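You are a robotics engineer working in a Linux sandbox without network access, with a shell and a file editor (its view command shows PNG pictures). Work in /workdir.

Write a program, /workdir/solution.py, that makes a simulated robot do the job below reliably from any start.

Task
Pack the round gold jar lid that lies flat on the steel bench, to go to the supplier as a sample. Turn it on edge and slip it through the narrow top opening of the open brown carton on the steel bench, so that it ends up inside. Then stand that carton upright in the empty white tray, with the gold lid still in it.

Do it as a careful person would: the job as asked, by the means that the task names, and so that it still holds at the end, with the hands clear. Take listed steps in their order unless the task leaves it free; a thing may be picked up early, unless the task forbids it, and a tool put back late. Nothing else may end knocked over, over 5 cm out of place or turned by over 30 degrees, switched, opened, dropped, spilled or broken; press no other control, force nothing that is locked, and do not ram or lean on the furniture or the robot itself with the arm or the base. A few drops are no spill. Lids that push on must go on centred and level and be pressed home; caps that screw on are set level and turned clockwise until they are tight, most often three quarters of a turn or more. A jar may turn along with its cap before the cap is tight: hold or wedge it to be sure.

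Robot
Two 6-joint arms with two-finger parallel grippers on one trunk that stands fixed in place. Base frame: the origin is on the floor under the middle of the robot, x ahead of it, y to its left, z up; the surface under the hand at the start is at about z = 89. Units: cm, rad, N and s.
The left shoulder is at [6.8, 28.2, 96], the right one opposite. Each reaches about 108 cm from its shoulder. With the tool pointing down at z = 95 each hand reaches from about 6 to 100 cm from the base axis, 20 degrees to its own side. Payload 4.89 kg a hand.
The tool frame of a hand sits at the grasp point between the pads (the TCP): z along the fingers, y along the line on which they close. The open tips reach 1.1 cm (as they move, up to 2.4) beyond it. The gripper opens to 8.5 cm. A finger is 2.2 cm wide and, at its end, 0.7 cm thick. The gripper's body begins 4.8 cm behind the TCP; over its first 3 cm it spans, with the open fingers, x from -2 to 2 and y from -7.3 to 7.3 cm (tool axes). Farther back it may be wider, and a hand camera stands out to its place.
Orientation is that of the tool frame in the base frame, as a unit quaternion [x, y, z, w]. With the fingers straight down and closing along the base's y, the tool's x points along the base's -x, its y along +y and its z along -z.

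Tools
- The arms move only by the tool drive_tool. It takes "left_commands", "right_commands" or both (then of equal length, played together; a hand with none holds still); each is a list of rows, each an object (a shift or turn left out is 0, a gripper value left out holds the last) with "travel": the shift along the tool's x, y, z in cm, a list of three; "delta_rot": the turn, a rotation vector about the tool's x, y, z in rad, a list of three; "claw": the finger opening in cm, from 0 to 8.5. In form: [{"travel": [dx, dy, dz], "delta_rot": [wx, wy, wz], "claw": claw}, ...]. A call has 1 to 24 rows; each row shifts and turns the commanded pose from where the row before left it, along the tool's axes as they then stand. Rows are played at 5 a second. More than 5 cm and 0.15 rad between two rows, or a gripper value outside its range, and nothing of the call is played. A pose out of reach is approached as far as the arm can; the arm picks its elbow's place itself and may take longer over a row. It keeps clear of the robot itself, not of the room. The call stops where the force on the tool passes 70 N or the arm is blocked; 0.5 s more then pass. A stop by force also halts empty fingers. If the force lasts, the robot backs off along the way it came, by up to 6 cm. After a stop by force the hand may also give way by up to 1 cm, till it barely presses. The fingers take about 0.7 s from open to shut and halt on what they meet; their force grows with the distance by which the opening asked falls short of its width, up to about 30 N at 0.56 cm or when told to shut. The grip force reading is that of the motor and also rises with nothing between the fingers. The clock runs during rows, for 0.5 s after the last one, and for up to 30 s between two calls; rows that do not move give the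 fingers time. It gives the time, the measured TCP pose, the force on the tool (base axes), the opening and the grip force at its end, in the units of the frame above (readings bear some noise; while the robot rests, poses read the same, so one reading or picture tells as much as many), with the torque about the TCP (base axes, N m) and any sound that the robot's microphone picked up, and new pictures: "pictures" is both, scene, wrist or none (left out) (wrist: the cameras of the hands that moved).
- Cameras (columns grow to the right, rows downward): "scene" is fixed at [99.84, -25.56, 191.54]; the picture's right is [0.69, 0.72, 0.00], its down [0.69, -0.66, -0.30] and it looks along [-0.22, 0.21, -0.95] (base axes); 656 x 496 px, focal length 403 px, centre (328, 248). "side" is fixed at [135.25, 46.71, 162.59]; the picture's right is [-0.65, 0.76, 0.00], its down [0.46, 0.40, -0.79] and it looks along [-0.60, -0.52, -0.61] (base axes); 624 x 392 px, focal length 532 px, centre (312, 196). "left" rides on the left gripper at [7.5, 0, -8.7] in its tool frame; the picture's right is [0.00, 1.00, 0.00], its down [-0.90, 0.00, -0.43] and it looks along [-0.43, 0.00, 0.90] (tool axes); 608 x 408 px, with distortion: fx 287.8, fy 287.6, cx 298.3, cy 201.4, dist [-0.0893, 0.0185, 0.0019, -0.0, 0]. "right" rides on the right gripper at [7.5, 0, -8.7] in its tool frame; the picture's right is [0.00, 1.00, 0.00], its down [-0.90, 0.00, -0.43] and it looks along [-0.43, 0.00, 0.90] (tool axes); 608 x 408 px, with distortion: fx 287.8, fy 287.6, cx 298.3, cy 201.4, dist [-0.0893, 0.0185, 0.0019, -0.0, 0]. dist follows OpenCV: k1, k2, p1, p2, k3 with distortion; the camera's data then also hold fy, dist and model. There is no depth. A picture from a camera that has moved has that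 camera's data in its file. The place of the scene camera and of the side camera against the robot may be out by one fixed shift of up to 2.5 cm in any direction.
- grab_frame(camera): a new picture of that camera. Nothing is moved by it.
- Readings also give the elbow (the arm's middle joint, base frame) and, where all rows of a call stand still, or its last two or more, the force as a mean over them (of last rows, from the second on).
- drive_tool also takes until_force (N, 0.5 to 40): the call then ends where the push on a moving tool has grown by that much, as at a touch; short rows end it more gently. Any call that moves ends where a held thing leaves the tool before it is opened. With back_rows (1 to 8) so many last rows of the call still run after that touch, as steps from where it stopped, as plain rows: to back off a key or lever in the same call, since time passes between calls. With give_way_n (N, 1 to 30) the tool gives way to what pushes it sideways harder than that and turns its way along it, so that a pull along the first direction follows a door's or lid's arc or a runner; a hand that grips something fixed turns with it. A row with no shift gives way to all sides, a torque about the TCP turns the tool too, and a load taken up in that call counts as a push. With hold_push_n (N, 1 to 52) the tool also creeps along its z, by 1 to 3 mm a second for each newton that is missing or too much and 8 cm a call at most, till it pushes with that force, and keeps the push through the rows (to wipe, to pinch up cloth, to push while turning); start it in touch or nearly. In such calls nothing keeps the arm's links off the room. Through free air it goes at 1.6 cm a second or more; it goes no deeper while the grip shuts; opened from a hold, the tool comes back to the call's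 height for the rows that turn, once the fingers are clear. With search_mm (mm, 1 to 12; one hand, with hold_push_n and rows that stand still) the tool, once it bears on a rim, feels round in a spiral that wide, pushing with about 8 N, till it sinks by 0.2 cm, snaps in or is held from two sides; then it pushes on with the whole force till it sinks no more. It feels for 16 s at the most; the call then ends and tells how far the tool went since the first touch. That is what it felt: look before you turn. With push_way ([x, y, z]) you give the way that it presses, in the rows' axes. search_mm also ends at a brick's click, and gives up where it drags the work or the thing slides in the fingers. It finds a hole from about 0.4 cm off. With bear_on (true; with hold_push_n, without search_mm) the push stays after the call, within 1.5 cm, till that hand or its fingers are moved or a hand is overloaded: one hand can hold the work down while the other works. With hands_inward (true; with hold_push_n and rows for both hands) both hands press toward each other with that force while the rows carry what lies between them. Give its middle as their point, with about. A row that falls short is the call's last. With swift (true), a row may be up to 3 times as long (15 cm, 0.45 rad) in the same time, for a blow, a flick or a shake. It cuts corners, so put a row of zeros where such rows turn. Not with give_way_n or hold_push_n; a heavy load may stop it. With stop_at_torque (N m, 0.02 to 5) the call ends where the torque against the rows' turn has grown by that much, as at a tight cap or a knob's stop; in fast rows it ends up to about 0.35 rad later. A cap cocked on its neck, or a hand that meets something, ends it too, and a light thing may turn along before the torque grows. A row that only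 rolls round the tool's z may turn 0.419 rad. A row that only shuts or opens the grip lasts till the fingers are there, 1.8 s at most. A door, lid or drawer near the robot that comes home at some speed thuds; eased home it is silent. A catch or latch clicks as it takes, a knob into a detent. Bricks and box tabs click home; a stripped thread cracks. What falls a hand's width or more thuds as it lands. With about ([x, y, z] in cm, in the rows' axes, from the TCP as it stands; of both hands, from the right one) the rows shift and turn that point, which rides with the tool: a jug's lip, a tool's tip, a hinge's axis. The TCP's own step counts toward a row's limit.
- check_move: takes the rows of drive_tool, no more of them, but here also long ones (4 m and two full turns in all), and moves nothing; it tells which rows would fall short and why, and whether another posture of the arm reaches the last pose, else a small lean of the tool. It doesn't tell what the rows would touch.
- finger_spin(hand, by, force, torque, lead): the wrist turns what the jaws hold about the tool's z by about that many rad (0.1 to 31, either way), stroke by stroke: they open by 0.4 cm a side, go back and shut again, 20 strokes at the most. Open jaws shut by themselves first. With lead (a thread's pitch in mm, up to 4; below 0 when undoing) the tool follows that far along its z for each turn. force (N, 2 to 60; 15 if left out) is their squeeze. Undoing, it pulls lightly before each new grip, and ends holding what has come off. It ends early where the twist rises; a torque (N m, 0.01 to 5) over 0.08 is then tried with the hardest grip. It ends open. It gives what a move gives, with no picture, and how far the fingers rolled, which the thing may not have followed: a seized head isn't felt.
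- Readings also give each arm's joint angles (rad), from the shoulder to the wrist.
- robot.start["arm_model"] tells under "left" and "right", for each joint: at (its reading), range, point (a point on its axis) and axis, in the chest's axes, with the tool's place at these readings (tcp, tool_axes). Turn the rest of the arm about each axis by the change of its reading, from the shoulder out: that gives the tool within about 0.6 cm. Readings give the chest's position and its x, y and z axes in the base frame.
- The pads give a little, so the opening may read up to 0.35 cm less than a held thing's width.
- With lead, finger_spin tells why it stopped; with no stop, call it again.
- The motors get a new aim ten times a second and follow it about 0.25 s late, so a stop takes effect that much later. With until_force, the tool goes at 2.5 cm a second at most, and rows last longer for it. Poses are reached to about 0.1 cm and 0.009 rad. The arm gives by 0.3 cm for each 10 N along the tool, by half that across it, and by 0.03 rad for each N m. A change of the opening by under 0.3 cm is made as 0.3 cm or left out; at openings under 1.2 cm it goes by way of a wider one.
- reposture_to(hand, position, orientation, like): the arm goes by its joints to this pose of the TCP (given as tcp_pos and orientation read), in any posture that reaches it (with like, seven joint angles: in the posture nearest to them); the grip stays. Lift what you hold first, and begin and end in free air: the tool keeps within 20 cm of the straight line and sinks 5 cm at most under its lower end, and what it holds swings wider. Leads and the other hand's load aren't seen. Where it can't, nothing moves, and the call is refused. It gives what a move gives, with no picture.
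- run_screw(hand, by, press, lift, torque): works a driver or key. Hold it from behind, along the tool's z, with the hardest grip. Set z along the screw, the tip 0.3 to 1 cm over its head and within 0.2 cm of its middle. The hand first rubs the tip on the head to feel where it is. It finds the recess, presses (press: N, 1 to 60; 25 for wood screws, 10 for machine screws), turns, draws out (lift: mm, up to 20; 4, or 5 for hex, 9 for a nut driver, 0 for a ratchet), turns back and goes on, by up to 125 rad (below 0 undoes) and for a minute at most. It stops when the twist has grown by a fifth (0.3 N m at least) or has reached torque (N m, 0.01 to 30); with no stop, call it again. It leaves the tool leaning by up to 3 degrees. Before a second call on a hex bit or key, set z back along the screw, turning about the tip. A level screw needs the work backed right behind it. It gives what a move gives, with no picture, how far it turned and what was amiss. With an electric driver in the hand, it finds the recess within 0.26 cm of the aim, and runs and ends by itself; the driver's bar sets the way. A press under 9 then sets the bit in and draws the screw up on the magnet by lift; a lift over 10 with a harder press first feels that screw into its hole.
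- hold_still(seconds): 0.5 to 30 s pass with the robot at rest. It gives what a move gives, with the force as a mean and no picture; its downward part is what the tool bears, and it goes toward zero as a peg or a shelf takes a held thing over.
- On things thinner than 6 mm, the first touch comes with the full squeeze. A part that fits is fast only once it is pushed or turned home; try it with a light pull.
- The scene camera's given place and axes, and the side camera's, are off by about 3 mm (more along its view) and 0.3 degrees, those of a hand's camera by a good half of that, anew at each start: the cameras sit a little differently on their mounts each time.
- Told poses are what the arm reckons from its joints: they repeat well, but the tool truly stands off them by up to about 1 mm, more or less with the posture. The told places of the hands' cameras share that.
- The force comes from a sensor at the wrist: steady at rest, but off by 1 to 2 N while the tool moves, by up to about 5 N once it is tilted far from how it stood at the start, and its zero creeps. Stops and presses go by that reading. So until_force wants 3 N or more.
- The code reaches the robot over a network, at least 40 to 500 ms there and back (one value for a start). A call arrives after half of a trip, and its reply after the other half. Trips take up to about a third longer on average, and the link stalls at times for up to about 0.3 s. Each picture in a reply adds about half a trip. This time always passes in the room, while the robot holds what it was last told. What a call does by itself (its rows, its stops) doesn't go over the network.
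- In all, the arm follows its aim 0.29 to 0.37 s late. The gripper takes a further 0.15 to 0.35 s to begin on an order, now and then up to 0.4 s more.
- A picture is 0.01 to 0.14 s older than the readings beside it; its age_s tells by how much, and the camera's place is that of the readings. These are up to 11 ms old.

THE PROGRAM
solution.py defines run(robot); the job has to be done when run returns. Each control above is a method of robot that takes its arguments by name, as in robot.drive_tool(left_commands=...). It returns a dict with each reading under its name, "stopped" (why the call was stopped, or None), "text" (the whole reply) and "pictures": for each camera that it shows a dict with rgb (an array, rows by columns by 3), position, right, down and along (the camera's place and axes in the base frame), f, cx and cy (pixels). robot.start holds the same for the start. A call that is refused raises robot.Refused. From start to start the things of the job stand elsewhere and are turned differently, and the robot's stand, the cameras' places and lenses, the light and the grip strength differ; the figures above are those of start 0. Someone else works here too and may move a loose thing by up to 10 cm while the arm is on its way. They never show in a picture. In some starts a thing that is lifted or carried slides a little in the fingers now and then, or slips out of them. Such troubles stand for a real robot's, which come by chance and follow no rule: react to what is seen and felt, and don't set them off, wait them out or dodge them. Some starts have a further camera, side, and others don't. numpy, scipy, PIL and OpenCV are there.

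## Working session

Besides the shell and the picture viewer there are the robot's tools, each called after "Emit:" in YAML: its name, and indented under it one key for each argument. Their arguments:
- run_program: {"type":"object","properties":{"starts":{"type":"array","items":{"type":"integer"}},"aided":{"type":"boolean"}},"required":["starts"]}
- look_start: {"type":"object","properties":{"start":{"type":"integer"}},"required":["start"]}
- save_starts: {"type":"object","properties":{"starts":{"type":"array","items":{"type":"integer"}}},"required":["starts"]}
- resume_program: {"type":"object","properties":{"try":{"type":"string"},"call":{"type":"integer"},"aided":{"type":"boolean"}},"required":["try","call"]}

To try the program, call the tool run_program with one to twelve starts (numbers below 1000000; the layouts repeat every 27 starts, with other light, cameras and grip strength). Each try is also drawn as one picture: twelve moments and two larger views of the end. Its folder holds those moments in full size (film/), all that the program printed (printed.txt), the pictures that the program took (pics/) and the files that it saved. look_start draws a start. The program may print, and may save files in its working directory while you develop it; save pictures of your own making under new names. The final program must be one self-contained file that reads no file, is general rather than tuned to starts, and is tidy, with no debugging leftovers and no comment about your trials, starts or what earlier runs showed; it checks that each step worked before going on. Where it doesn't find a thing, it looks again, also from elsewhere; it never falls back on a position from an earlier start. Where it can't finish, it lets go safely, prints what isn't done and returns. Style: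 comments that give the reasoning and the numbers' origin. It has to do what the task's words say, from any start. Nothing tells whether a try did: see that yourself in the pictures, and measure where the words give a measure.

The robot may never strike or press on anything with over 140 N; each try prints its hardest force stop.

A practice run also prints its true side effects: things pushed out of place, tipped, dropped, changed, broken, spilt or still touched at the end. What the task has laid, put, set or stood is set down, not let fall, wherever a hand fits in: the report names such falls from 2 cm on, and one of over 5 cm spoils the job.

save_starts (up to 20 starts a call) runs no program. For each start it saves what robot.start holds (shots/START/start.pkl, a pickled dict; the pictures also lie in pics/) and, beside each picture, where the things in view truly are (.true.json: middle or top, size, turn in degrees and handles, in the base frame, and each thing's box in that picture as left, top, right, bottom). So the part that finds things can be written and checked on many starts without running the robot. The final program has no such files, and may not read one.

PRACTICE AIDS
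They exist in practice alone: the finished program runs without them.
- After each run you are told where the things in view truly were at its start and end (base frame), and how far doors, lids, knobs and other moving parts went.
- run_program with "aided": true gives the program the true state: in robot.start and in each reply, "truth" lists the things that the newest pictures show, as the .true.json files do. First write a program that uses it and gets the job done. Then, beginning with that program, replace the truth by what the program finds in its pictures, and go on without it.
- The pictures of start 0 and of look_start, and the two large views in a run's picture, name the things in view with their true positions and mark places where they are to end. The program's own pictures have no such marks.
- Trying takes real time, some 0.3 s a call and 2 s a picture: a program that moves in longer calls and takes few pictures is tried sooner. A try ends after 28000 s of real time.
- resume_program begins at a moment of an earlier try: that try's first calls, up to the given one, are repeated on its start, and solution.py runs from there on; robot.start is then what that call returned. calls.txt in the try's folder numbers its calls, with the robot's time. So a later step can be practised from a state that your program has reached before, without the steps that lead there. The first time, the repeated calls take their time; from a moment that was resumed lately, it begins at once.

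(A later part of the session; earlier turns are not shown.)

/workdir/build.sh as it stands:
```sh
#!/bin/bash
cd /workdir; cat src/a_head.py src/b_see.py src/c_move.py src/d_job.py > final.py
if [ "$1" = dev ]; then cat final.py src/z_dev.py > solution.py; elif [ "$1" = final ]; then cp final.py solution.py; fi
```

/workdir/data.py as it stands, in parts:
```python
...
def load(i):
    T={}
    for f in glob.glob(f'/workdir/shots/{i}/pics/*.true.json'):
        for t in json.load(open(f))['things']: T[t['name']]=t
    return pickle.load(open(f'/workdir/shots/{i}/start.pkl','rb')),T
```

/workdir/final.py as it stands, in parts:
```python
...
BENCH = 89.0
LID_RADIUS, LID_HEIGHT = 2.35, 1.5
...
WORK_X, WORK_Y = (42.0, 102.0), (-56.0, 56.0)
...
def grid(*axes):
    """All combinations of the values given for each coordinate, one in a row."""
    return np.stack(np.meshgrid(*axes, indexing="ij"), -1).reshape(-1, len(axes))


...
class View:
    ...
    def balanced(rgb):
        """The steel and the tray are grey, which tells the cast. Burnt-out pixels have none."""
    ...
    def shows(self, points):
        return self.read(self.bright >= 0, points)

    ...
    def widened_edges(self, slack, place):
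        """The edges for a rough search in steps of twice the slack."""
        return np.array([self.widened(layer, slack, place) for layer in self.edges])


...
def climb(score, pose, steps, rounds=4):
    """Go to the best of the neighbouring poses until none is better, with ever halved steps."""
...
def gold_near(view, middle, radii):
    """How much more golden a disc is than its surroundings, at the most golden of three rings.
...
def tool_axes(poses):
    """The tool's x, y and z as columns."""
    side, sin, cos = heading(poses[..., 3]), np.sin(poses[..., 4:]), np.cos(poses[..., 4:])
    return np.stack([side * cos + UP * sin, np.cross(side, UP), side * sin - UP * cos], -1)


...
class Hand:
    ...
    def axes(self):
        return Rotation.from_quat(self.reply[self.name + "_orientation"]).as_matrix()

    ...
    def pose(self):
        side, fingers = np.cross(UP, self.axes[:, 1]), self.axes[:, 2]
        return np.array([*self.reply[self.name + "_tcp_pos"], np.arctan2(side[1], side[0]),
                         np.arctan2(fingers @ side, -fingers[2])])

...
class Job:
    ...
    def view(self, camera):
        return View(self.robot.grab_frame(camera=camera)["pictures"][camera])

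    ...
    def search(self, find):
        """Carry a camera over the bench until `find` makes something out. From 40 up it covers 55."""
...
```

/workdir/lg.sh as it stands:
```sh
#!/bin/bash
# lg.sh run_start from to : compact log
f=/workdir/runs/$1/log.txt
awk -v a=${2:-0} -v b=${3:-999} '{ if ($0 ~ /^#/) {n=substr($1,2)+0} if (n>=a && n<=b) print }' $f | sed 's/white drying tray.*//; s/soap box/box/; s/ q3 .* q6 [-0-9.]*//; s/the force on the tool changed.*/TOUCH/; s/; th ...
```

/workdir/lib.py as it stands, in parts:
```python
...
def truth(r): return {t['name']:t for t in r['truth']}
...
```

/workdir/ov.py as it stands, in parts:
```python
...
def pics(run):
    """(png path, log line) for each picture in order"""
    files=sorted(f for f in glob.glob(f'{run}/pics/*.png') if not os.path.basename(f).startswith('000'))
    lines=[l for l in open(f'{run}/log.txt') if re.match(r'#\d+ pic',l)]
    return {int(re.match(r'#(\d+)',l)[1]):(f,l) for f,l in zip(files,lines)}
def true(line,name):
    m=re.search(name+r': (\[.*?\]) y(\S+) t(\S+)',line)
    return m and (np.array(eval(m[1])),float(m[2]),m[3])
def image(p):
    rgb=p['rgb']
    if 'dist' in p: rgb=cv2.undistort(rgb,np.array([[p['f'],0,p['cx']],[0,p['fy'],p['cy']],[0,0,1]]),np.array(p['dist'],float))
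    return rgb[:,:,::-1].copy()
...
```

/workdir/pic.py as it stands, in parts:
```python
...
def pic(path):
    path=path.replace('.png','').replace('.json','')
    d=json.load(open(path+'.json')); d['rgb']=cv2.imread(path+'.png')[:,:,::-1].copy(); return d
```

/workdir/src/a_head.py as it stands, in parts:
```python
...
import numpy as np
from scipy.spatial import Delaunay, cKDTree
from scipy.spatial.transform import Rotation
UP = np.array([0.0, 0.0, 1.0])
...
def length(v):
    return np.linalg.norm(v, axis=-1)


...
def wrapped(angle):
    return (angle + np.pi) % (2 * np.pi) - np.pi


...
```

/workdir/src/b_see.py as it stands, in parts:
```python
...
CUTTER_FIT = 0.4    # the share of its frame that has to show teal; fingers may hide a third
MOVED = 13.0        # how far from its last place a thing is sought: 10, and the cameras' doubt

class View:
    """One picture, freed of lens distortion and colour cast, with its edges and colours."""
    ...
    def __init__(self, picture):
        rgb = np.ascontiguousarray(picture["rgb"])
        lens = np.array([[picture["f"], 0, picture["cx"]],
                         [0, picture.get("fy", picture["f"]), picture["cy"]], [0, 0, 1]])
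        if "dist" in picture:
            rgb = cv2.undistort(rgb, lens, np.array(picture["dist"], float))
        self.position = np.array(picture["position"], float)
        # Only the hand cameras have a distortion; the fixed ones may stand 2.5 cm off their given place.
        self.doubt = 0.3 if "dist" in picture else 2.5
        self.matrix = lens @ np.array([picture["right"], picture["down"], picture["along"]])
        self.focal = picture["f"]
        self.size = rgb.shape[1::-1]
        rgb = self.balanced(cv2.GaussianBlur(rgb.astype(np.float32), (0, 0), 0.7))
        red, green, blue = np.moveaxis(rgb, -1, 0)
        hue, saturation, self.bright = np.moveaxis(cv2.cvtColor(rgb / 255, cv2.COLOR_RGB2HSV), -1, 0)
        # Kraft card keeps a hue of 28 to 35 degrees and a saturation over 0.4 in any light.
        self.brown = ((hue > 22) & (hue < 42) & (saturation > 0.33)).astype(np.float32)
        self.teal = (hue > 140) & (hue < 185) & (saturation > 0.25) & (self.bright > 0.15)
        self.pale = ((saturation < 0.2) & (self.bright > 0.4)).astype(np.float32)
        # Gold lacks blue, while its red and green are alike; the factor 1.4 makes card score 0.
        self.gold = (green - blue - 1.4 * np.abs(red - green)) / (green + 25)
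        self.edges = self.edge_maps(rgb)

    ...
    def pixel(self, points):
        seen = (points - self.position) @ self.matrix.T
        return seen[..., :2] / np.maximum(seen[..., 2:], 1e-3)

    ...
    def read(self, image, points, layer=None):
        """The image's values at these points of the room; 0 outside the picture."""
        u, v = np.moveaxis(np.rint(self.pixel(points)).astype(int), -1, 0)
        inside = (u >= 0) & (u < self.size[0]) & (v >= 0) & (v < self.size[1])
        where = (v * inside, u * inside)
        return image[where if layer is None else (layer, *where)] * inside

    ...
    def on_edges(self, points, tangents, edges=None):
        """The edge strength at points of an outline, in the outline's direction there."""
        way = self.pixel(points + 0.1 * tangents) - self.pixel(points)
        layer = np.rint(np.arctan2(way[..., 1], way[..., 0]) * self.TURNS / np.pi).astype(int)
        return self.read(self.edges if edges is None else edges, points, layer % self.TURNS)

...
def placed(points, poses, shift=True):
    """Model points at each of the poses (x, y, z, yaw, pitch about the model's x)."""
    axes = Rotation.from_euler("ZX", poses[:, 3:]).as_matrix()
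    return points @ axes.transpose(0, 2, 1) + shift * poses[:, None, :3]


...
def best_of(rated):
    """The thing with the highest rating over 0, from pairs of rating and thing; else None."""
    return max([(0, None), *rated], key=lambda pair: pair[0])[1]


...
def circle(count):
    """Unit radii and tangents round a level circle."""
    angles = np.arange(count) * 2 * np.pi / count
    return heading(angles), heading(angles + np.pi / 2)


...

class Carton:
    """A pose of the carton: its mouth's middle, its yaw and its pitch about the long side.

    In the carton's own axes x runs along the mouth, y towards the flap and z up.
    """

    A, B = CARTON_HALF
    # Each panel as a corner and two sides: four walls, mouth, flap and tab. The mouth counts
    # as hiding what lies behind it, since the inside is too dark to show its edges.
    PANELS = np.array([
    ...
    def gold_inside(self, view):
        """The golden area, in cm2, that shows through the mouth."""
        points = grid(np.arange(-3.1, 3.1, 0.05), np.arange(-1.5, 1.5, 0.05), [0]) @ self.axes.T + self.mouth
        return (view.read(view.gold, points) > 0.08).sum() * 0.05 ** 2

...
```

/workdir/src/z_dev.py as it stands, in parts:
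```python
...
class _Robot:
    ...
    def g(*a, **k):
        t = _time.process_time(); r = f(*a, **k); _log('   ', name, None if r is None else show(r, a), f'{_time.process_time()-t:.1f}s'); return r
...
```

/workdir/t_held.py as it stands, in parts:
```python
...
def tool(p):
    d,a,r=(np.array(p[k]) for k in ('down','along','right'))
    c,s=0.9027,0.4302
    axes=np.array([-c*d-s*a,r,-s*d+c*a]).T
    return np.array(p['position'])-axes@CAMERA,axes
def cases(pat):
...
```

View /workdir/v/a.png

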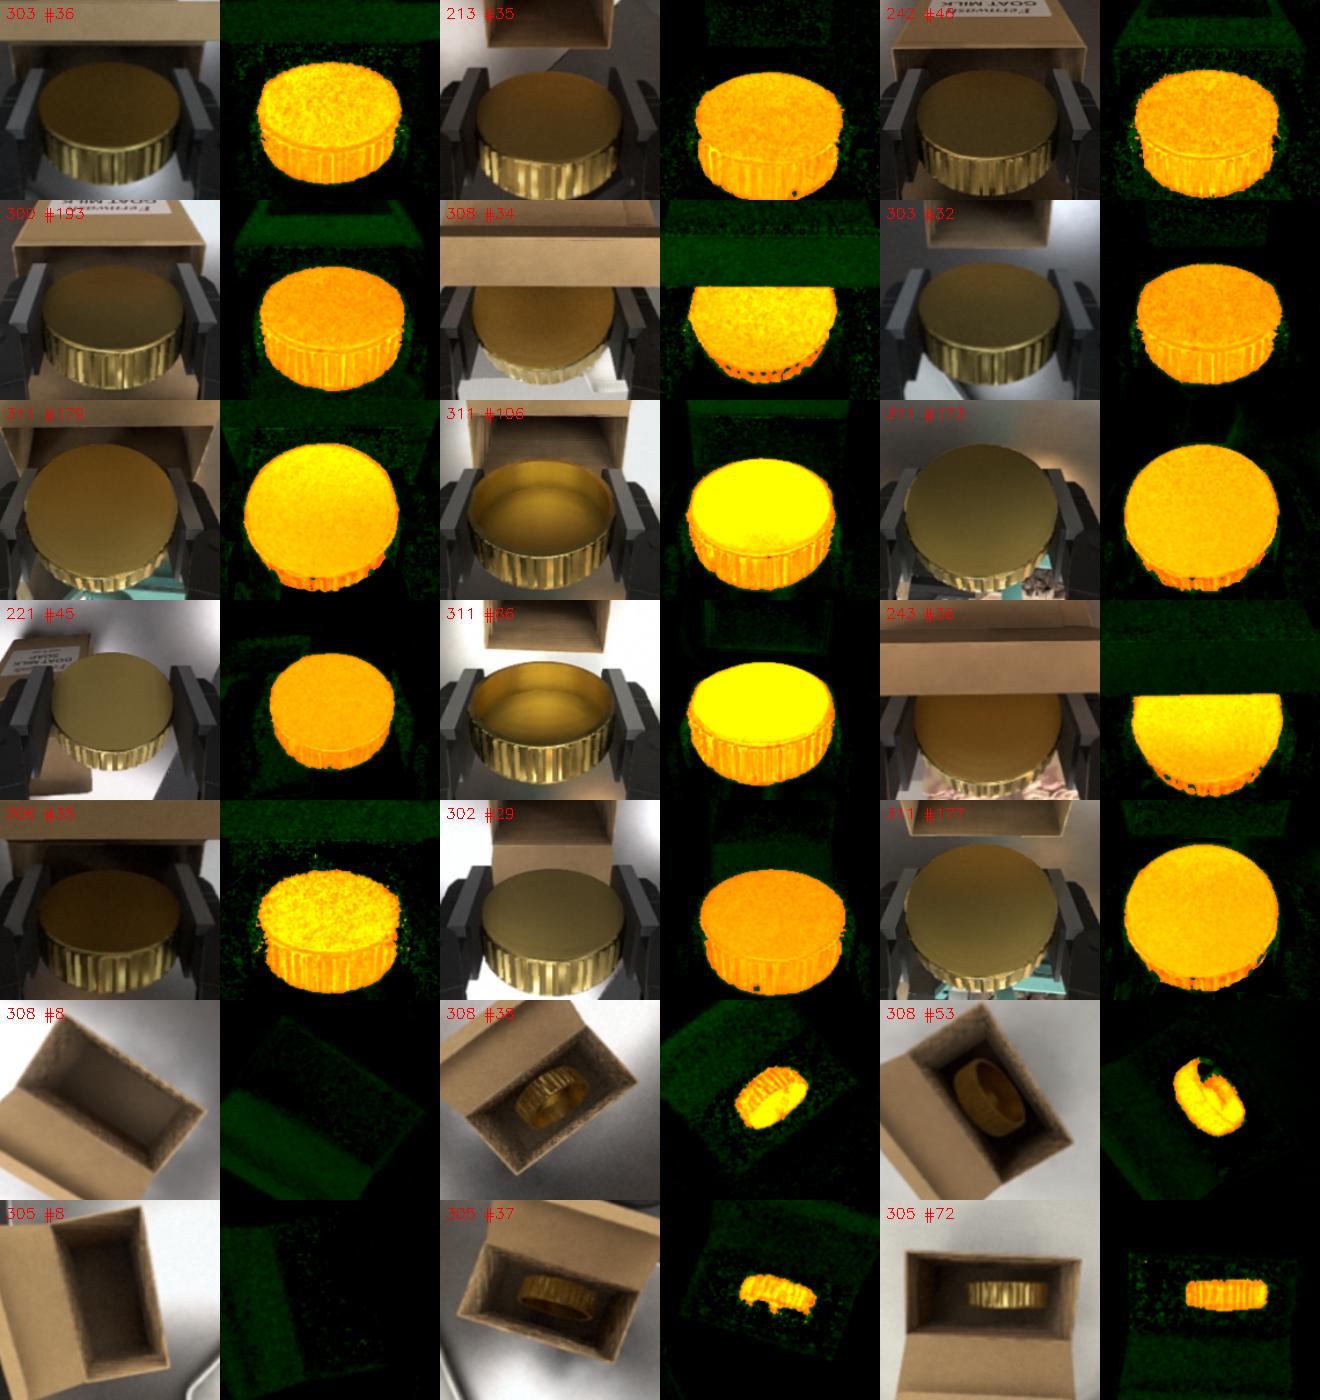

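```bash
cd /workdir && cp -r src src_bak2 && python3 - <<'E'
import re
p='src/b_see.py'; s=open(p).read()
s=s.replace('''        red, green, blue = np.moveaxis(rgb, -1, 0)
        hue,''','''        hue,''')
s=s.replace('''        # Gold lacks blue, while its red and green are alike; the factor 1.4 makes card score 0.
        self.gold = (green - blue - 1.4 * np.abs(red - green)) / (green + 25)
''','''        # Gold lacks blue, while its red and green are alike: it scores about 0.35. The factor makes
        # card score 0, so in logarithms light that has come by way of the card changes nothing.
        red, green, blue = np.moveaxis(np.log(rgb + 10), -1, 0)
        self.gold = green - blue - 1.35 * np.abs(red - green)
''')
s=s.replace("MOVED = 13.0 ","GOLDEN = 0.18       # half of the lid's score for gold\nMOVED = 13.0 ")
s=s.replace("(view.read(view.gold, points) > 0.08)","(view.read(view.gold, points) > GOLDEN)")
s=s.replace('''class Carton:
''','''def find_held_lid(view, pose):
    """How the lid sits in a hand at this pose, or None: its middle in the tool's frame, and the
    hand's pitch at which it is upright. The jaws leave it free to turn only about their line.

    The golden patch's reach in 24 directions is matched. That fits two tilts nearly alike,
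    mirrored about the line of sight; the edge of the face that shows tells them apart.
    """
    mask = cv2.morphologyEx((view.gold > GOLDEN).astype(np.uint8), cv2.MORPH_OPEN, np.ones((3, 3)))
    count, labels, stats, _ = cv2.connectedComponentsWithStats(mask)
    if count < 2:
        return None
    ways = circle(24)[0][:, :2]
    reach = (np.argwhere(labels == 1 + stats[1:, cv2.CC_STAT_AREA].argmax())[:, ::-1] @ ways.T).max(0)
    radii, tangents = circle(72)
    faces = np.array([radii * 2.3 + UP * side * 0.72 for side in (1, -1)])

    def in_room(points, seat, shift=True):
        lid = [*(pose[:3] + tool_axes(pose) @ seat[:3]), pose[3] + np.pi / 2, np.pi / 2 - pose[4] + seat[3]]
        return placed(points.reshape(-1, 3), np.array([lid]), shift)[0].reshape(points.shape)

    def misfit(seat):
        return (view.pixel(in_room(faces, seat)) @ ways.T).max((0, 1)) - reach

    found = []
    for upright in np.radians(range(-90, 90, 30)):
        seat = least_squares(misfit, (0, 0, 0.5, upright), loss="soft_l1").x
        face = min(in_room(faces, seat), key=lambda face: length(face.mean(0) - view.position))
        edge, off = view.on_edges(face, in_room(tangents, seat, False)).mean(), np.abs(misfit(seat)).mean()
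        found.append(((off < 2) * (1 + edge - 0.2 * off), (seat[:3], wrapped(2 * seat[3]) / 2, edge, off)))
    return best_of(found)


class Carton:
''')
open(p,'w').write(s)
p='src/a_head.py'; s=open(p).read()
s=s.replace("from scipy.spatial import D","from scipy.optimize import least_squares\nfrom scipy.spatial import D")
open(p,'w').write(s)
E
./build.sh && cat > t_held3.py <<'E'
from t_held import *
def one(c):
    run,n,f,l=c; p=pic(f); v=View(p); place,axes=tool(p); t=time.time()
    side=np.cross(UP,axes[:,1]); pose=np.array([*place,np.arctan2(side[1],side[0]),np.arctan2(axes[:,2]@side,-axes[2,2])])
    r=find_held_lid(v,pose)
    tr=true(l,'lid'); s=''
    if tr: s=f'true {np.round((tr[0]-place)@axes,2)} t{tr[2]}'
    h=f'{run[5:]} #{n} z{place[2]:.0f} pitch {np.degrees(pose[4]):.0f} '
    if r is None: return h+'None'
    return h+f'mid {np.round(r[0],2)} up {np.degrees(r[1]):.0f} edge {r[2]:.2f} off {r[3]:.2f} {s} {time.time()-t:.1f}s'
if __name__=='__main__':
    with Pool(2) as pool:
        for r in pool.imap(one,list(cases(sys.argv[1]))): print(r)
E
OMP_NUM_THREADS=1 python3 t_held3.py '01[5-8]*'
```

```text
015_start212 #42 z108 pitch 0 mid [-0.02  0.1  -0.23] up 0 edge 0.42 off 0.36 true [-0.15 -0.04  0.1 ] t90 0.1s
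015_start212 #44 z108 pitch 0 mid [-0.12  0.12 -0.14] up -0 edge 0.50 off 0.48 true [-0.18 -0.07  0.12] t90 0.1s
015_start212 #46 z104 pitch -0 mid [-0.08  0.12 -0.13] up -2 edge 0.37 off 0.43 true [-0.19 -0.03  0.1 ] t90 0.1s
015_start212 #48 z101 pitch 0 mid [-0.01  0.12 -0.16] up -2 edge 0.49 off 0.36 true [-0.12 -0.06  0.09] t90 0.1s
015_start213 #33 z108 pitch -0 mid [ 0.03  0.01 -0.23] up 0 edge 0.42 off 0.51 true [-0.1  -0.02  0.19] t91 0.1s
015_start213 #35 z108 pitch 0 mid [ 0.07  0.01 -0.29] up 1 edge 0.36 off 0.46 true [-0.14  0.02  0.18] t90 0.1s
015_start213 #37 z104 pitch 0 mid [ 0.13  0.02 -0.3 ] up -1 edge 0.32 off 0.54 true [-0.07  0.05  0.13] t90 0.1s
015_start213 #39 z101 pitch -0 mid [ 0.12  0.01 -0.29] up -0 edge 0.39 off 0.45 true [-0.11  0.05  0.11] t90 0.1s
015_start216 #33 z109 pitch -25 mid [0.16 0.17 0.35] up -23 edge 0.38 off 0.54 true [ 0.24 -0.04  0.45] t90 0.1s
015_start216 #35 z109 pitch -25 mid [0.07 0.17 0.42] up -25 edge 0.44 off 0.64 true [ 0.27 -0.08  0.4 ] t90 0.1s
015_start216 #37 z105 pitch -26 mid [0.1  0.17 0.46] up -22 edge 0.45 off 0.57 true [ 0.24 -0.05  0.4 ] t90 0.2s
015_start216 #39 z102 pitch -25 None
015_start219 #33 z108 pitch -0 mid [0.09 0.01 0.22] up 2 edge 0.43 off 0.58 true [ 0.1  -0.05  0.18] t90 0.1s
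015_start219 #35 z108 pitch 0 mid [ 0.05 -0.01  0.29] up 1 edge 0.53 off 0.54 true [ 0.15 -0.04  0.26] t89 0.1s
015_start219 #37 z104 pitch 0 mid [0.04 0.   0.31] up 1 edge 0.48 off 0.39 true [0.12 0.03 0.17] t89 0.1s
015_start219 #39 z101 pitch -0 mid [ 0.07 -0.    0.24] up -2 edge 0.34 off 0.51 true [ 0.16 -0.05  0.2 ] t90 0.1s
015_start221 #45 z108 pitch 0 mid [-0.61  0.11  1.71] up -15 edge 0.46 off 0.40 true [-0.68 -0.07  1.57] t72 0.1s
015_start221 #48 z108 pitch 0 mid [-0.61  0.11  1.71] up -15 edge 0.46 off 0.43 true [-0.66 -0.06  1.57] t72 0.2s
015_start221 #51 z108 pitch -0 mid [-0.66  0.14  1.79] up -17 edge 0.41 off 0.20 true [-0.77 -0.07  1.6 ] t72 0.1s
015_start221 #53 z108 pitch 0 mid [-0.63  0.15  1.75] up -17 edge 0.43 off 0.25 true [-0.75  0.03  1.59] t72 0.2s
015_start221 #55 z104 pitch 0 mid [-0.49  0.14  1.61] up -15 edge 0.52 off 0.53 true [-0.76  0.02  1.52] t72 0.1s
015_start221 #57 z101 pitch -0 mid [-0.6   0.11  1.62] up -21 edge 0.38 off 0.45 true [-0.75 -0.04  1.56] t72 0.1s
017_start223 #58 z108 pitch 0 mid [ 0.   -0.16 -0.12] up -0 edge 0.49 off 0.40 true [0.02 0.03 0.14] t90 0.1s
017_start223 #60 z104 pitch 0 mid [ 0.02 -0.16 -0.14] up 0 edge 0.42 off 0.39 true [0.04 0.01 0.18] t90 0.1s
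017_start223 #62 z101 pitch -0 mid [ 0.05 -0.16 -0.2 ] up -1 edge 0.31 off 0.39 true [0.05 0.02 0.14] t90 0.1s
017_start237 #74 z108 pitch 0 mid [ 0.08 -0.15  0.2 ] up 3 edge 0.49 off 0.61 true [0.09 0.01 0.18] t90 0.1s
017_start237 #76 z104 pitch 0 mid [ 0.14 -0.15  0.19] up 0 edge 0.48 off 0.49 true [0.04 0.05 0.16] t90 0.1s
017_start237 #78 z101 pitch 0 mid [ 0.21 -0.15  0.15] up -1 edge 0.51 off 0.54 true [0.03 0.06 0.17] t90 0.1s
017_start242 #42 z108 pitch 0 mid [-0.06 -0.05  0.07] up 0 edge 0.49 off 0.35 true [-0.13  0.07  0.1 ] t90 0.1s
017_start242 #44 z104 pitch 0 mid [-0.04 -0.05  0.06] up 1 edge 0.40 off 0.38 true [-0.1   0.12  0.02] t90 0.1s
017_start242 #46 z101 pitch 0 mid [-0.05 -0.04  0.01] up -3 edge 0.27 off 0.56 true [-0.12  0.09  0.09] t90 0.1s
017_start243 #32 z109 pitch -25 mid [ 0.28 -0.03 -0.1 ] up -25 edge 0.42 off 0.54 true [0.02 0.02 0.46] t90 0.1s
017_start243 #34 z105 pitch -25 mid [ 0.3  -0.02 -0.06] up -22 edge 0.47 off 0.60 true [-0.07 -0.03  0.47] t90 0.1s
017_start243 #36 z102 pitch -25 None
018_start300 #32 z108 pitch -0 mid [-1.22  0.13  2.25] up -12 edge 0.58 off 0.26  0.1s
018_start300 #34 z104 pitch 0 mid [-1.09  0.13  2.07] up -9 edge 0.48 off 0.54  0.1s
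018_start300 #38 z108 pitch -0 mid [-1.26  0.11  2.21] up -7 edge 0.59 off 0.31  0.1s
018_start300 #40 z104 pitch 0 mid [-1.14  0.13  2.03] up -6 edge 0.50 off 0.68  0.1s
018_start300 #44 z108 pitch -0 mid [-1.25  0.11  2.15] up -3 edge 0.58 off 0.37  0.1s
018_start300 #46 z104 pitch 0 mid [-1.16  0.11  2.  ] up -2 edge 0.48 off 0.52  0.1s
018_start300 #189 z108 pitch 0 mid [0.08 0.11 0.16] up 1 edge 0.55 off 0.28  0.1s
018_start300 #191 z104 pitch -0 mid [0.12 0.12 0.13] up 2 edge 0.47 off 0.29  0.1s
018_start300 #193 z101 pitch -0 mid [0.07 0.12 0.14] up -0 edge 0.37 off 0.27  0.1s
018_start301 #30 z109 pitch -25 mid [0.15 0.08 0.06] up -21 edge 0.42 off 0.61  0.1s
018_start301 #32 z105 pitch -26 mid [0.16 0.08 0.06] up -21 edge 0.41 off 0.59  0.1s
018_start301 #34 z102 pitch -25 None
018_start302 #29 z108 pitch 0 mid [-0.03  0.14  0.05] up -1 edge 0.53 off 0.25  0.1s
018_start302 #31 z104 pitch -0 mid [-0.04  0.14  0.06] up -1 edge 0.34 off 0.26  0.1s
018_start302 #33 z101 pitch 0 mid [-0.02  0.13 -0.04] up -4 edge 0.32 off 0.41  0.1s
018_start303 #32 z108 pitch -0 mid [0.09 0.01 0.32] up 0 edge 0.45 off 0.53  0.1s
018_start303 #34 z104 pitch -0 mid [ 0.1  -0.    0.33] up -1 edge 0.41 off 0.47  0.2s
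018_start303 #36 z101 pitch -0 mid [0.18 0.01 0.28] up -2 edge 0.45 off 0.50  0.1s
018_start304 #29 z108 pitch -0 mid [ 0.26 -0.04 -0.42] up -1 edge 0.50 off 0.32  0.1s
018_start304 #31 z104 pitch -0 mid [ 0.27 -0.03 -0.45] up -1 edge 0.43 off 0.49  0.1s
018_start304 #33 z101 pitch 0 mid [ 0.28 -0.04 -0.49] up -2 edge 0.33 off 0.38  0.1s
018_start305 #29 z108 pitch 0 mid [ 0.35  0.13 -0.36] up 2 edge 0.51 off 0.64  0.2s
018_start305 #31 z104 pitch -0 mid [ 0.38  0.13 -0.34] up 1 edge 0.46 off 0.50  0.2s
018_start305 #33 z101 pitch 0 mid [ 0.47  0.15 -0.42] up 1 edge 0.41 off 0.63  0.1s
018_start306 #31 z108 pitch -0 mid [-0.06  0.01  0.07] up 3 edge 0.47 off 0.48  0.1s
018_start306 #33 z104 pitch 0 mid [-0.04  0.02  0.07] up 1 edge 0.27 off 0.36  0.1s
018_start306 #35 z101 pitch 0 mid [-0.05  0.05  0.1 ] up 1 edge 0.31 off 0.44  0.1s
018_start307 #29 z108 pitch 0 mid [0.04 0.07 0.14] up 0 edge 0.49 off 0.43  0.1s
018_start307 #31 z104 pitch -1 mid [0.1  0.07 0.11] up -1 edge 0.44 off 0.43  0.1s
018_start307 #33 z101 pitch 0 mid [0.19 0.08 0.05] up -1 edge 0.50 off 0.49  0.1s
018_start308 #30 z109 pitch -25 mid [ 0.35 -0.17  0.37] up -18 edge 0.40 off 0.63  0.1s
018_start308 #32 z105 pitch -25 mid [ 0.3  -0.17  0.41] up -19 edge 0.44 off 0.64  0.2s
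018_start308 #34 z102 pitch -25 None
018_start309 #29 z108 pitch -0 mid [-0.16 -0.09  0.46] up -1 edge 0.41 off 0.57  0.1s
018_start309 #31 z104 pitch -0 mid [-0.15 -0.08  0.47] up -1 edge 0.46 off 0.48  0.1s
018_start309 #33 z101 pitch -0 mid [-0.08 -0.07  0.43] up -1 edge 0.39 off 0.55  0.1s
018_start310 #57 z108 pitch -0 mid [-0.01  0.04  0.21] up 1 edge 0.46 off 0.30  0.3s
018_start310 #59 z104 pitch 0 mid [-0.    0.04  0.23] up -1 edge 0.32 off 0.35  0.1s
018_start310 #61 z101 pitch 0 mid [0.02 0.04 0.23] up -2 edge 0.36 off 0.35  0.1s
018_start311 #28 z108 pitch 0 mid [ 1.26 -0.24  0.1 ] up -61 edge 0.59 off 1.25  0.1s
018_start311 #30 z104 pitch -0 mid [ 1.49 -0.2  -0.06] up -52 edge 0.48 off 1.44  0.1s
018_start311 #32 z101 pitch 0 mid [ 1.42 -0.27  0.03] up -58 edge 0.67 off 1.40  0.2s
018_start311 #35 z108 pitch -0 mid [ 1.59 -0.23 -0.07] up -55 edge 0.65 off 1.29  0.1s
018_start311 #37 z104 pitch 0 mid [ 1.58 -0.24 -0.06] up -54 edge 0.63 off 0.85  0.2s
018_start311 #39 z101 pitch 0 mid [ 1.69 -0.24 -0.16] up -45 edge 0.67 off 0.55  0.1s
018_start311 #42 z108 pitch -0 mid [ 1.56 -0.24  0.03] up -55 edge 0.66 off 1.08  0.2s
018_start311 #45 z108 pitch -0 mid [ 1.57 -0.25  0.04] up -55 edge 0.66 off 1.19  0.1s
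018_start311 #49 z108 pitch -0 mid [ 1.57 -0.25  0.04] up -55 edge 0.66 off 1.15  0.1s
018_start311 #86 z108 pitch 0 mid [ 0.24 -0.23  0.18] up 0 edge 0.54 off 0.49  0.1s
018_start311 #88 z104 pitch -0 mid [ 0.33 -0.22  0.08] up -3 edge 0.47 off 0.41  0.2s
018_start311 #90 z101 pitch -0 mid [ 0.38 -0.22  0.04] up -3 edge 0.54 off 0.46  0.1s
018_start311 #93 z108 pitch 0 mid [ 0.32 -0.21  0.06] up 0 edge 0.52 off 0.42  0.1s
018_start311 #95 z108 pitch 0 mid [ 0.26 -0.23  0.12] up -2 edge 0.56 off 0.39  0.1s
018_start311 #97 z104 pitch -0 mid [ 0.33 -0.22  0.08] up -3 edge 0.47 off 0.36  0.1s
018_start311 #99 z101 pitch -0 mid [ 0.37 -0.22  0.05] up -3 edge 0.52 off 0.45  0.1s
018_start311 #102 z108 pitch 0 mid [ 0.29 -0.2   0.1 ] up 0 edge 0.54 off 0.47  0.1s
018_start311 #104 z108 pitch 0 mid [ 0.29 -0.22  0.05] up -4 edge 0.56 off 0.44  0.1s
018_start311 #106 z104 pitch -0 mid [ 0.32 -0.23  0.05] up -6 edge 0.45 off 0.37  0.1s
018_start311 #108 z101 pitch -0 mid [ 0.36 -0.22  0.01] up -7 edge 0.50 off 0.42  0.2s
018_start311 #171 z109 pitch -25 mid [ 0.61 -0.22 -0.15] up -24 edge 0.47 off 0.60  0.2s
018_start311 #173 z109 pitch -25 mid [ 0.6  -0.22 -0.18] up -25 edge 0.44 off 0.59  0.2s
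018_start311 #175 z109 pitch -25 mid [ 0.59 -0.22 -0.17] up -25 edge 0.45 off 0.55  0.1s
018_start311 #177 z105 pitch -25 mid [ 0.59 -0.22 -0.15] up -24 edge 0.45 off 0.53  0.1s
018_start311 #179 z102 pitch -25 mid [ 0.67 -0.2  -0.24] up -26 edge 0.39 off 0.54  0.1s
018_start311 #183 z109 pitch -25 mid [ 0.64 -0.22 -0.61] up -32 edge 0.45 off 0.93  0.2s
018_start311 #185 z105 pitch -25 mid [ 0.64 -0.22 -0.61] up -32 edge 0.51 off 0.81  0.2s
018_start311 #187 z102 pitch -25 mid [ 0.71 -0.22 -0.66] up -32 edge 0.44 off 0.52  0.2s
```

```bash
cd /workdir && cat > t_cs.py <<'E'
import sys,glob,re,os,numpy as np
for run in sorted(glob.glob('runs/'+sys.argv[1])):
    if not os.path.exists(run+'/log.txt'): continue
    L=open(run+'/log.txt').read().split('\n'); goal=None; st=0; g=[]
    for l in L:
        if l.startswith('>> carry the carton') and 'goal' in l: goal=eval(re.search(r'goal (\[.*?\])',l)[1]); st=1; g=[]
        m=re.match(r'#\d+ t\S+ (\w+) n\d+ p(\[.*?\]) o(\S+) g(\S+)',l)
        if m and st==1 and 7<float(m[3])<7.5 and float(m[4])>4:
            g.append(float(m[4]))
            if 'force on the tool' in l: p=eval(m[2]); st=2
        m=re.search(r'find_carton (\[.*?\]) y(\S+)',l)
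        if m and st==2:
            c=eval(m[1]); print(run[5:],'dz %.2f'%(p[2]-goal[2]),'dxy',np.round(np.subtract(c[:2],p[:2]),1),'lean',goal[4],'g',g); st=0
E
python3 t_cs.py '0*'
```

```text
010_start111 dz 0.02 dxy [-0.2 -0.2] lean 0.3 g [7.3, 7.7, 7.9, 7.4]
010_start112 dz 0.03 dxy [0.1 0.1] lean 0.0 g [15.7, 15.6, 15.0, 15.9]
010_start117 dz 0.71 dxy [0.1 0.2] lean 0.3 g [9.6, 12.3, 9.3, 9.6]
010_start118 dz 0.05 dxy [-0.  0.] lean 0.3 g [11.9, 11.6, 11.1, 11.3]
011_start200 dz 0.04 dxy [0.3 0.3] lean -0.3 g [11.2, 11.5, 11.2, 12.0]
011_start201 dz 0.00 dxy [-0.1 -0. ] lean 0.0 g [9.6, 9.4, 8.8, 9.4]
011_start202 dz 1.77 dxy [0. 0.] lean 0.0 g [7.5, 7.4, 7.0, 7.2, 7.4]
011_start203 dz 0.63 dxy [ 0.2 -0.2] lean 0.0 g [18.2, 16.0, 16.2, 16.7]
011_start204 dz 0.09 dxy [0.1 0.1] lean 0.0 g [9.4, 8.2, 8.5, 8.7]
011_start205 dz 1.87 dxy [0.3 0.6] lean 0.0 g [14.5, 14.6, 14.2, 14.4, 14.4]
011_start206 dz 0.55 dxy [-0.1 -0. ] lean 0.3 g [12.4, 12.1, 11.4, 12.2]
011_start207 dz 0.06 dxy [0.2 0.1] lean -0.3 g [11.8, 11.1, 12.0, 11.8, 11.6]
011_start208 dz 0.01 dxy [ 0.1 -0.1] lean 0.0 g [15.1, 14.2, 14.6, 14.5]
011_start209 dz 0.12 dxy [-0.3 -0. ] lean 0.0 g [13.9, 13.1, 13.5, 13.2]
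011_start210 dz 0.07 dxy [0.2 0. ] lean 0.0 g [11.4, 11.7, 11.7, 12.4]
011_start210 dz 0.48 dxy [-0.1  0. ] lean 0.3 g [11.3, 12.3, 11.7, 12.1]
011_start211 dz 0.92 dxy [0.  0.1] lean 0.0 g [12.5, 12.2, 12.0, 11.8]
012_start212 dz -0.27 dxy [ 0.1 -0.3] lean 0.3 g [10.7, 11.1, 10.7, 10.4, 10.6, 10.5]
012_start212 dz -0.01 dxy [-0.1 -0.2] lean 0.3 g [11.2, 10.7, 10.7, 11.3]
012_start213 dz 0.07 dxy [-0.1  0. ] lean 0.0 g [9.9, 10.5, 10.1, 9.5, 10.1]
012_start214 dz -0.29 dxy [0.4 1.1] lean -0.5 g [12.4, 11.8, 12.1, 11.9, 11.9, 12.0]
012_start214 dz 0.06 dxy [0.  0.1] lean -0.5 g [13.2, 12.9, 13.4, 12.6]
012_start215 dz 0.09 dxy [-0.   0.2] lean 0.0 g [12.6, 12.7, 12.0, 12.6]
012_start215 dz 0.08 dxy [0. 0.] lean 0.5 g [13.4, 12.5, 12.5, 12.4]
012_start217 dz -0.39 dxy [-1.1  0. ] lean 0.0 g [13.1, 13.7, 13.6, 13.3, 13.9, 13.2]
012_start217 dz 0.09 dxy [-0.2 -0.1] lean 0.0 g [14.3, 14.0, 13.6, 13.7]
012_start219 dz -0.40 dxy [0.4 1.8] lean 0.3 g [11.4, 10.3, 10.9, 11.3, 10.8, 10.9]
012_start219 dz -0.01 dxy [0.2 0.3] lean -0.3 g [11.0, 10.8, 11.0, 11.2]
012_start223 dz 0.71 dxy [0.9 0.2] lean -0.5 g [13.8, 14.4, 14.5, 14.4, 13.6, 14.0]
012_start223 dz 0.04 dxy [-0.2 -0.1] lean -0.3 g [13.7, 13.9, 13.5, 13.9]
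015_start212 dz 0.07 dxy [-0.1 -0.1] lean 0.3 g [10.8, 10.8, 10.9, 11.1]
015_start213 dz 0.29 dxy [-0.6  1.1] lean 0.0 g [9.8, 10.0, 9.7, 9.9, 9.4, 9.8, 9.7]
015_start213 dz 2.10 dxy [-0.5  0.4] lean 0.0 g [10.1, 10.0, 10.1, 9.7, 9.9]
015_start216 dz 0.04 dxy [-0.2  0. ] lean 0.0 g [10.7, 10.5, 10.4, 10.2]
015_start216 dz 0.05 dxy [0.2 0. ] lean 0.5 g [11.4, 10.5, 10.3, 11.4]
015_start219 dz 0.02 dxy [-0.   0.2] lean 0.3 g [11.3, 10.3, 10.5, 11.1]
015_start221 dz 0.07 dxy [-0.   0.1] lean 0.0 g [9.5, 8.7, 9.3, 9.2]
017_start223 dz 0.25 dxy [-0.2 -0.1] lean -0.3 g [14.0, 13.3, 13.5, 13.9]
017_start237 dz 0.10 dxy [0.1 0.1] lean 0.3 g [9.1, 8.9, 8.5, 8.7]
017_start242 dz 0.04 dxy [0.1 0.1] lean -0.5 g [10.4, 10.9, 10.9, 10.4]
017_start243 dz 0.05 dxy [0.1 0.1] lean 0.0 g [10.6, 10.0, 10.7, 10.3]
017_start243 dz 0.01 dxy [ 0.1 -0.3] lean 0.5 g [12.0, 11.2, 11.3, 11.7]
018_start300 dz 0.03 dxy [0.1 0.2] lean -0.3 g [9.5, 10.1, 9.2, 9.5]
018_start301 dz 0.07 dxy [-0.2  0. ] lean 0.0 g [12.8, 13.2, 13.6, 13.4]
018_start302 dz 0.05 dxy [0.  0.1] lean 0.0 g [15.3, 14.8, 15.3, 15.0]
018_start303 dz 0.09 dxy [-0.1  0.2] lean 0.0 g [12.1, 12.1, 11.8, 11.6]
018_start304 dz 0.05 dxy [0.6 0.1] lean -0.3 g [11.3, 11.7, 11.1, 11.4]
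018_start305 dz -0.02 dxy [-0.3 -0.1] lean 0.0 g [8.2, 7.9, 7.7, 7.9]
018_start306 dz -0.02 dxy [-0.   0.1] lean 0.3 g [14.1, 14.2, 14.2, 14.2, 14.3]
018_start307 dz 0.03 dxy [-0.1  0. ] lean 0.3 g [12.1, 12.8, 12.3, 12.1]
018_start308 dz 0.02 dxy [0.2 0.2] lean -0.3 g [13.6, 13.4, 13.1, 13.2]
018_start309 dz -0.03 dxy [-0.1  0. ] lean 0.0 g [9.1, 8.8, 8.5, 8.9]
018_start310 dz 0.10 dxy [0.2 0.1] lean 0.0 g [15.5, 15.8, 15.3, 15.8, 16.2]
018_start311 dz 0.12 dxy [-0.3  0.1] lean 0.0 g [12.0, 12.2, 13.9, 13.2]
```

```bash
cd /workdir && ./lg.sh 018_start311 60 260 | grep -v "^#.* t[0-9]" | grep -v "pic\|find_tray" | cut -c1-110 | head -90
```

```text
    find_carton [48.21, 18.95, 99.0] y110 f0.54 gold 0.00 
    find_lid [67.3, 20.3, 89.0] 
>> look into the carton 82 ('left', 'ease 3.5')
    find_carton [48.66, 19.18, 99.0] y111 f0.48 gold 0.00 
>> take the lid 13 ('left', 'yaw 4.6', 'foot [67.3, 20.3, 89.0]', 'turn 0.0', 'pitch 0.0', 'ease 3.4')
    find_lid [68.95, 19.45, 89.0] 
>> take the lid 14 ('left', 'yaw 4.7', 'foot [68.9, 19.5, 89.0]', 'turn 0.0', 'pitch 0.0', 'ease 3.4')
    find_lid [68.95, 19.5, 89.0] 
    find_lid [68.95, 19.5, 89.0] 
    find_carton [48.21, 18.93, 99.0] y109 f0.54 gold 0.00 
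    find_lid_on_edge [68.94, 19.65, 89.0] shift -0.20 true 
>> put the lid in 2 ('left', 'side 1.0', 'pitch 0.0', 'ease 3.5')
    find_carton [49.01, 19.2, 99.0] y109 f0.48 gold 0.00 
    find_carton [48.89, 19.1, 99.0] y109 f0.31 gold 2.42 
    find_carton [45.79, 20.13, 99.0] y179 f0.42 gold 3.18 
>> put the lid in 2 ('left', 'side 1.0', 'pitch 0.0', 'ease 3.5')
    find_carton [49.09, 19.33, 99.0] y110 f0.54 gold 0.00 
>> put the lid in 2 ('left', 'side 1.0', 'pitch 0.0', 'ease 3.5')
    find_carton [48.94, 19.18, 99.0] y109 f0.48 gold 0.00 
    find_carton [48.84, 19.18, 99.0] y109 f0.31 gold 3.07 
    find_carton [45.78, 20.12, 99.0] y178 f0.42 gold 3.05 
>> put the lid in 2 ('left', 'side 1.0', 'pitch 0.0', 'ease 3.5')
    find_carton [49.08, 19.29, 99.0] y111 f0.55 gold 0.00 
>> put the lid in 2 ('left', 'side 1.0', 'pitch 0.0', 'ease 3.5')
    find_carton [49.0, 19.14, 99.0] y109 f0.47 gold 0.00 
    find_carton [48.9, 19.14, 99.0] y109 f0.30 gold 3.27 
    find_carton [45.85, 19.76, 99.0] y179 f0.42 gold 3.23 
!! SETBACK the lid does not go into the mouth
    find_carton [47.02, 18.49, 99.0] y107 f0.36 gold 0.00 
    find_carton [48.19, 18.91, 99.0] y106 f0.62 gold 0.00 
    find_lid [68.7, 20.9, 89.0] 
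>> look into the carton 82 ('left', 'ease 3.5')
    find_carton [48.74, 19.11, 99.0] y110 f0.45 gold 0.00 
>> take the lid 9 ('left', 'yaw 4.9', 'foot [68.7, 20.9, 89.0]', 'turn 0.0', 'pitch 0.0', 'ease 3.5')
    find_lid [69.15, 21.3, 89.0] 
    find_lid [69.05, 21.25, 89.0] 
    find_carton [48.22, 18.96, 99.0] y110 f0.54 gold 0.00 
    find_lid_on_edge [68.7, 20.9, 89.0] shift 0.00 true 
!! SETBACK the lid is not between the fingers
    find_carton [48.18, 18.92, 99.0] y106 f0.58 gold 0.00 
    find_carton [48.21, 18.93, 99.0] y110 f0.54 gold 0.00 
    find_lid [69.95, 16.5, 89.0] 
>> look into the carton 82 ('left', 'ease 3.5')
    find_carton [48.36, 18.88, 99.0] y111 f0.33 gold 0.00 
>> take the lid 20 ('left', 'yaw 4.7', 'foot [70.0, 16.5, 89.0]', 'turn 0.0', 'pitch -0.44', 'ease 3.5')
    find_lid [70.2, 16.55, 89.0] 
    find_lid [70.15, 16.6, 89.0] 
    find_carton [48.21, 18.94, 99.0] y110 f0.54 gold 0.00 
    find_lid_on_edge [69.95, 16.6, 89.0] shift -0.10 true 
>> put the lid in 2 ('left', 'side 1.0', 'pitch -0.44', 'ease 3.5')
    find_carton [49.02, 19.22, 99.0] y-71 f0.34 gold 0.00 
>> put the lid in 2 ('left', 'side -1.0', 'pitch -0.44', 'ease 3.5')
    find_carton [48.88, 19.09, 99.0] y109 f0.36 gold 0.00 
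>> put the lid in 2 ('left', 'side 1.0', 'pitch -0.44', 'ease 3.5')
    find_carton [48.91, 19.19, 99.0] y109 f0.33 gold 0.00 
    find_carton [48.98, 19.16, 99.0] y108 f0.31 gold 0.00 
    find_carton [48.91, 19.13, 99.0] y-73 f0.40 gold 5.72 
>> put the lid in 2 ('left', 'side 1.0', 'pitch -0.44', 'ease 3.5')
    find_carton [48.83, 19.6, 99.0] y-71 f0.50 gold 0.00 
    find_carton [48.76, 19.5, 99.0] y-71 f0.44 gold 0.00 
    find_carton [48.81, 19.53, 99.0] y-71 f0.48 gold 8.70 
>> look into the carton 79 ('left', 'ease 3.5')
    find_carton [48.81, 19.51, 99.0] y111 f0.45 gold 2.98 
>> look into the carton 79 ('left', 'ease 3.5')
    find_carton [48.66, 19.39, 99.0] y110 f0.49 gold 2.94 
>> carry the carton 70 ('left', 'side -1.0', 'lean 0.0', 'goal [68.4, -9.4, 97.0, 0.7, 0.0]', 'ease 3.5')
    find_carton [48.76, 19.59, 99.0] y109 f0.53 gold 0.50 
    find_carton [48.84, 19.54, 99.0] y109 f0.44 gold 0.00 
>> look into the carton 68 ('left', 'ease 3.5')
    find_carton [68.15, -9.3, 99.4] y129 f0.46 gold 3.41 
    find_carton [67.7, -10.0, 99.4] y127 f0.45 gold 3.29 
    find_lid [65.6, -7.15, 89.0] 
```

```bash
cd /workdir && sed -i 's/faces = np.array(\[radii \* 2.3 + UP \* side \* 0.72/faces = np.array([radii * LID_RADIUS + UP * side * 0.72/; s/found.append(((off < 2) \* (1 + edge - 0.2 \* off)/found.append(((off < 20) * (9 + edge - 0.2 * off)/' src/b_see.py && ./build.sh && OMP_NUM_THREADS=1 python3 t_held3.py '0*' > held.txt; wc -l held.txt; awk '{for(i=1;i<=NF;i++) if($i=="off" && $(i+1)>0.85) print}' held.txt; grep None held.txt; python3 - <<'E'
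import re,numpy as np
D=[]
for l in open('/workdir/held.txt'):
    m=re.search(r'pitch (\S+) mid \[(.*?)\] up (\S+) edge \S+ off (\S+) true \[(.*?)\] t(\S+)',l)
    if m and float(m[4])<1.5:
        d=np.array(m[2].split(),float)-np.array(m[5].split(),float); p=np.radians(float(m[1]))
        D.append([*d,d[0]*np.cos(p)+d[2]*np.sin(p),abs(float(m[3])-float(m[1]))-abs(90-float(m[6]))])
D=np.array(D); print(len(D)); print(D.mean(0).round(2),D.std(0).round(2),np.abs(D).max(0).round(2))
E
```

```text
178 held.txt
010_start112 #33 z102 pitch -25 mid [-0.07 -0.07  0.74] up 4 edge 0.07 off 3.04 true [0.08 0.09 0.48] t90 0.1s
011_start200 #32 z102 pitch -25 mid [ 0.17 -0.01  0.07] up 13 edge 0.05 off 3.28 true [0.17 0.11 0.4 ] t90 0.1s
012_start219 #108 z101 pitch -0 mid [ 0.17 -0.02  0.37] up -1 edge 0.45 off 0.88 true [ 0.34 -0.01  0.17] t90 0.1s
015_start216 #39 z102 pitch -25 mid [-0.13  0.16  0.42] up 8 edge 0.11 off 3.00 true [ 0.27 -0.07  0.41] t90 0.1s
017_start243 #36 z102 pitch -25 mid [ 0.15 -0.04 -0.14] up 10 edge 0.07 off 3.34 true [-0.03  0.06  0.49] t90 0.1s
018_start301 #34 z102 pitch -25 mid [-0.02  0.06  0.03] up 8 edge 0.08 off 3.17  0.1s
018_start308 #34 z102 pitch -25 mid [ 0.14 -0.17  0.29] up 9 edge 0.12 off 2.98  0.1s
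018_start311 #28 z108 pitch 0 mid [ 1.13 -0.24  0.28] up -61 edge 0.59 off 1.25  0.1s
018_start311 #30 z104 pitch -0 mid [ 1.37 -0.21  0.11] up -52 edge 0.48 off 1.44  0.1s
018_start311 #32 z101 pitch 0 mid [ 1.29 -0.27  0.21] up -58 edge 0.67 off 1.40  0.2s
018_start311 #35 z108 pitch -0 mid [ 1.47 -0.23  0.11] up -55 edge 0.65 off 1.29  0.1s
018_start311 #42 z108 pitch -0 mid [ 1.44 -0.25  0.21] up -55 edge 0.66 off 1.08  0.1s
018_start311 #45 z108 pitch -0 mid [ 1.45 -0.25  0.21] up -55 edge 0.66 off 1.19  0.1s
018_start311 #49 z108 pitch -0 mid [ 1.45 -0.25  0.21] up -55 edge 0.66 off 1.15  0.1s
018_start311 #183 z109 pitch -25 mid [ 0.51 -0.22 -0.45] up -32 edge 0.45 off 0.92  0.2s
107
[-0.07  0.01  0.07 -0.07  0.93] [0.13 0.13 0.23 0.14 1.63] [0.35 0.33 0.52 0.45 9.  ]
```

```bash
cd /workdir && cat t_see.py data.py pic.py | head -80
```

```text
import sys,time
exec(open('src/a_head.py').read()+open('src/b_see.py').read())
from data import load
def wrap(a,m=360): return (a+m/2)%m-m/2
for i in map(int,sys.argv[2:]):
    s,T=load(i); t0=time.time(); v=View(s['pictures'][sys.argv[1]]); t1=time.time()
    l=find_lid(v); t2=time.time(); c=find_carton(v); t3=time.time(); tr=find_tray(v); t4=time.time()
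    o=f'{i:2d} '
    if l is None: o+='lid None        '
    else:
        r,tg=circle(32); p=np.r_[l[:2],90.4]; e=l-T['lid']['centre']; o+='lid %4.1f %4.1f f%.2f g%.2f'%(e[0],e[1],v.on_edges(p+r*2.3,tg).mean(),gold_near(v,p,r))
    if c is None: o+=' | None'
    else: e=c.mouth-T['soap box']['centre']; o+=' | %4.1f %4.1f %4.0f f%.2f c%.2f'%(e[0],e[1],wrap(np.degrees(c.pose[3])-T['soap box']['yaw']),c.fit,c.colour)
    if tr is None: o+=' | None'
    else: e=tr.middle-T['white drying tray']['top']; o+=' | %4.1f %4.1f %4.0f f%.2f'%(e[0],e[1],wrap(np.degrees(tr.pose[3])-T['white drying tray']['yaw'],180),tr.fit)
    print(o, '' if i else np.round([t1-t0,t2-t1,t3-t2,t4-t3],1))
import json,glob,pickle,numpy as np,os
def load(i):
    T={}
    for f in glob.glob(f'/workdir/shots/{i}/pics/*.true.json'):
        for t in json.load(open(f))['things']: T[t['name']]=t
    return pickle.load(open(f'/workdir/shots/{i}/start.pkl','rb')),T
import json,cv2,numpy as np
def pic(path):
    path=path.replace('.png','').replace('.json','')
    d=json.load(open(path+'.json')); d['rgb']=cv2.imread(path+'.png')[:,:,::-1].copy(); return d
```

```bash
cd /workdir && cat > t_gold.py <<'E'
from ov import *
from data import load
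import pickle
from multiprocessing import Pool
def cands(p,truth,name):
    view=View(p); top=BENCH+LID_HEIGHT-0.1; radii,tangents=circle(32); ring=radii*2.3
    area=grid(np.arange(*WORK_X,0.5),np.arange(*WORK_Y,0.5),[top]); spots=area[view.shows(area)]
    if not len(spots): return []
    rgb=View.balanced(cv2.GaussianBlur(image(p)[:,:,::-1].astype(np.float32),(0,0),.7)); r,g,b=np.moveaxis(rgb,-1,0)
    old=(g-b-1.4*np.abs(r-g))/(g+25); new=view.gold
    wide=view.widened_edges(0.2,spots[length(spots-view.position).argmin()])
    rough=view.on_edges(spots[:,None]+ring[::2],tangents[::2],wide).mean(1); out=[]
    for _ in range(6):
        spot=spots[rough.argmax()]; rough[length(spots-spot)<LID_RADIUS]=0
        spot,fit=climb(lambda s:view.on_edges(s[:,None]+ring,tangents).mean(1),spot,(.2,.2,0),3)
        view.gold=old; go=gold_near(view,spot,radii); view.gold=new; gn=gold_near(view,spot,radii)
        d=99 if truth is None else length(spot[:2]-truth[:2])
        out.append((name,view.doubt,d,fit,go,gn))
    return out
def one(j):
    if j[0]=='s':
        s,T=load(j[1]); return [c for k,p in s['pictures'].items() for c in cands(p,np.array(T['lid']['centre']),f'{j[1]} {k}')]
    _,f,l=j; t=true(l,'lid')
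    return cands(pic(f),t[0] if t and t[0][2]<90.5 else None,f+(' up' if t and t[0][2]>=90.5 else ''))
J=[('s',i) for i in range(40)]
for run in sorted(glob.glob('runs/01[1-7]*')):
    if os.path.exists(run+'/log.txt'):
        J+=[('r',f,l) for n,(f,l) in pics(run).items() if 'white drying' in l or 'soap box' in l or 'lid' in l]
print(len(J))
with Pool(2) as pool: R=[c for r in pool.imap(one,J) for c in r]
pickle.dump(R,open('gold.pkl','wb'))
E
OMP_NUM_THREADS=1 timeout 570 python3 t_gold.py
```

```text
1000
```

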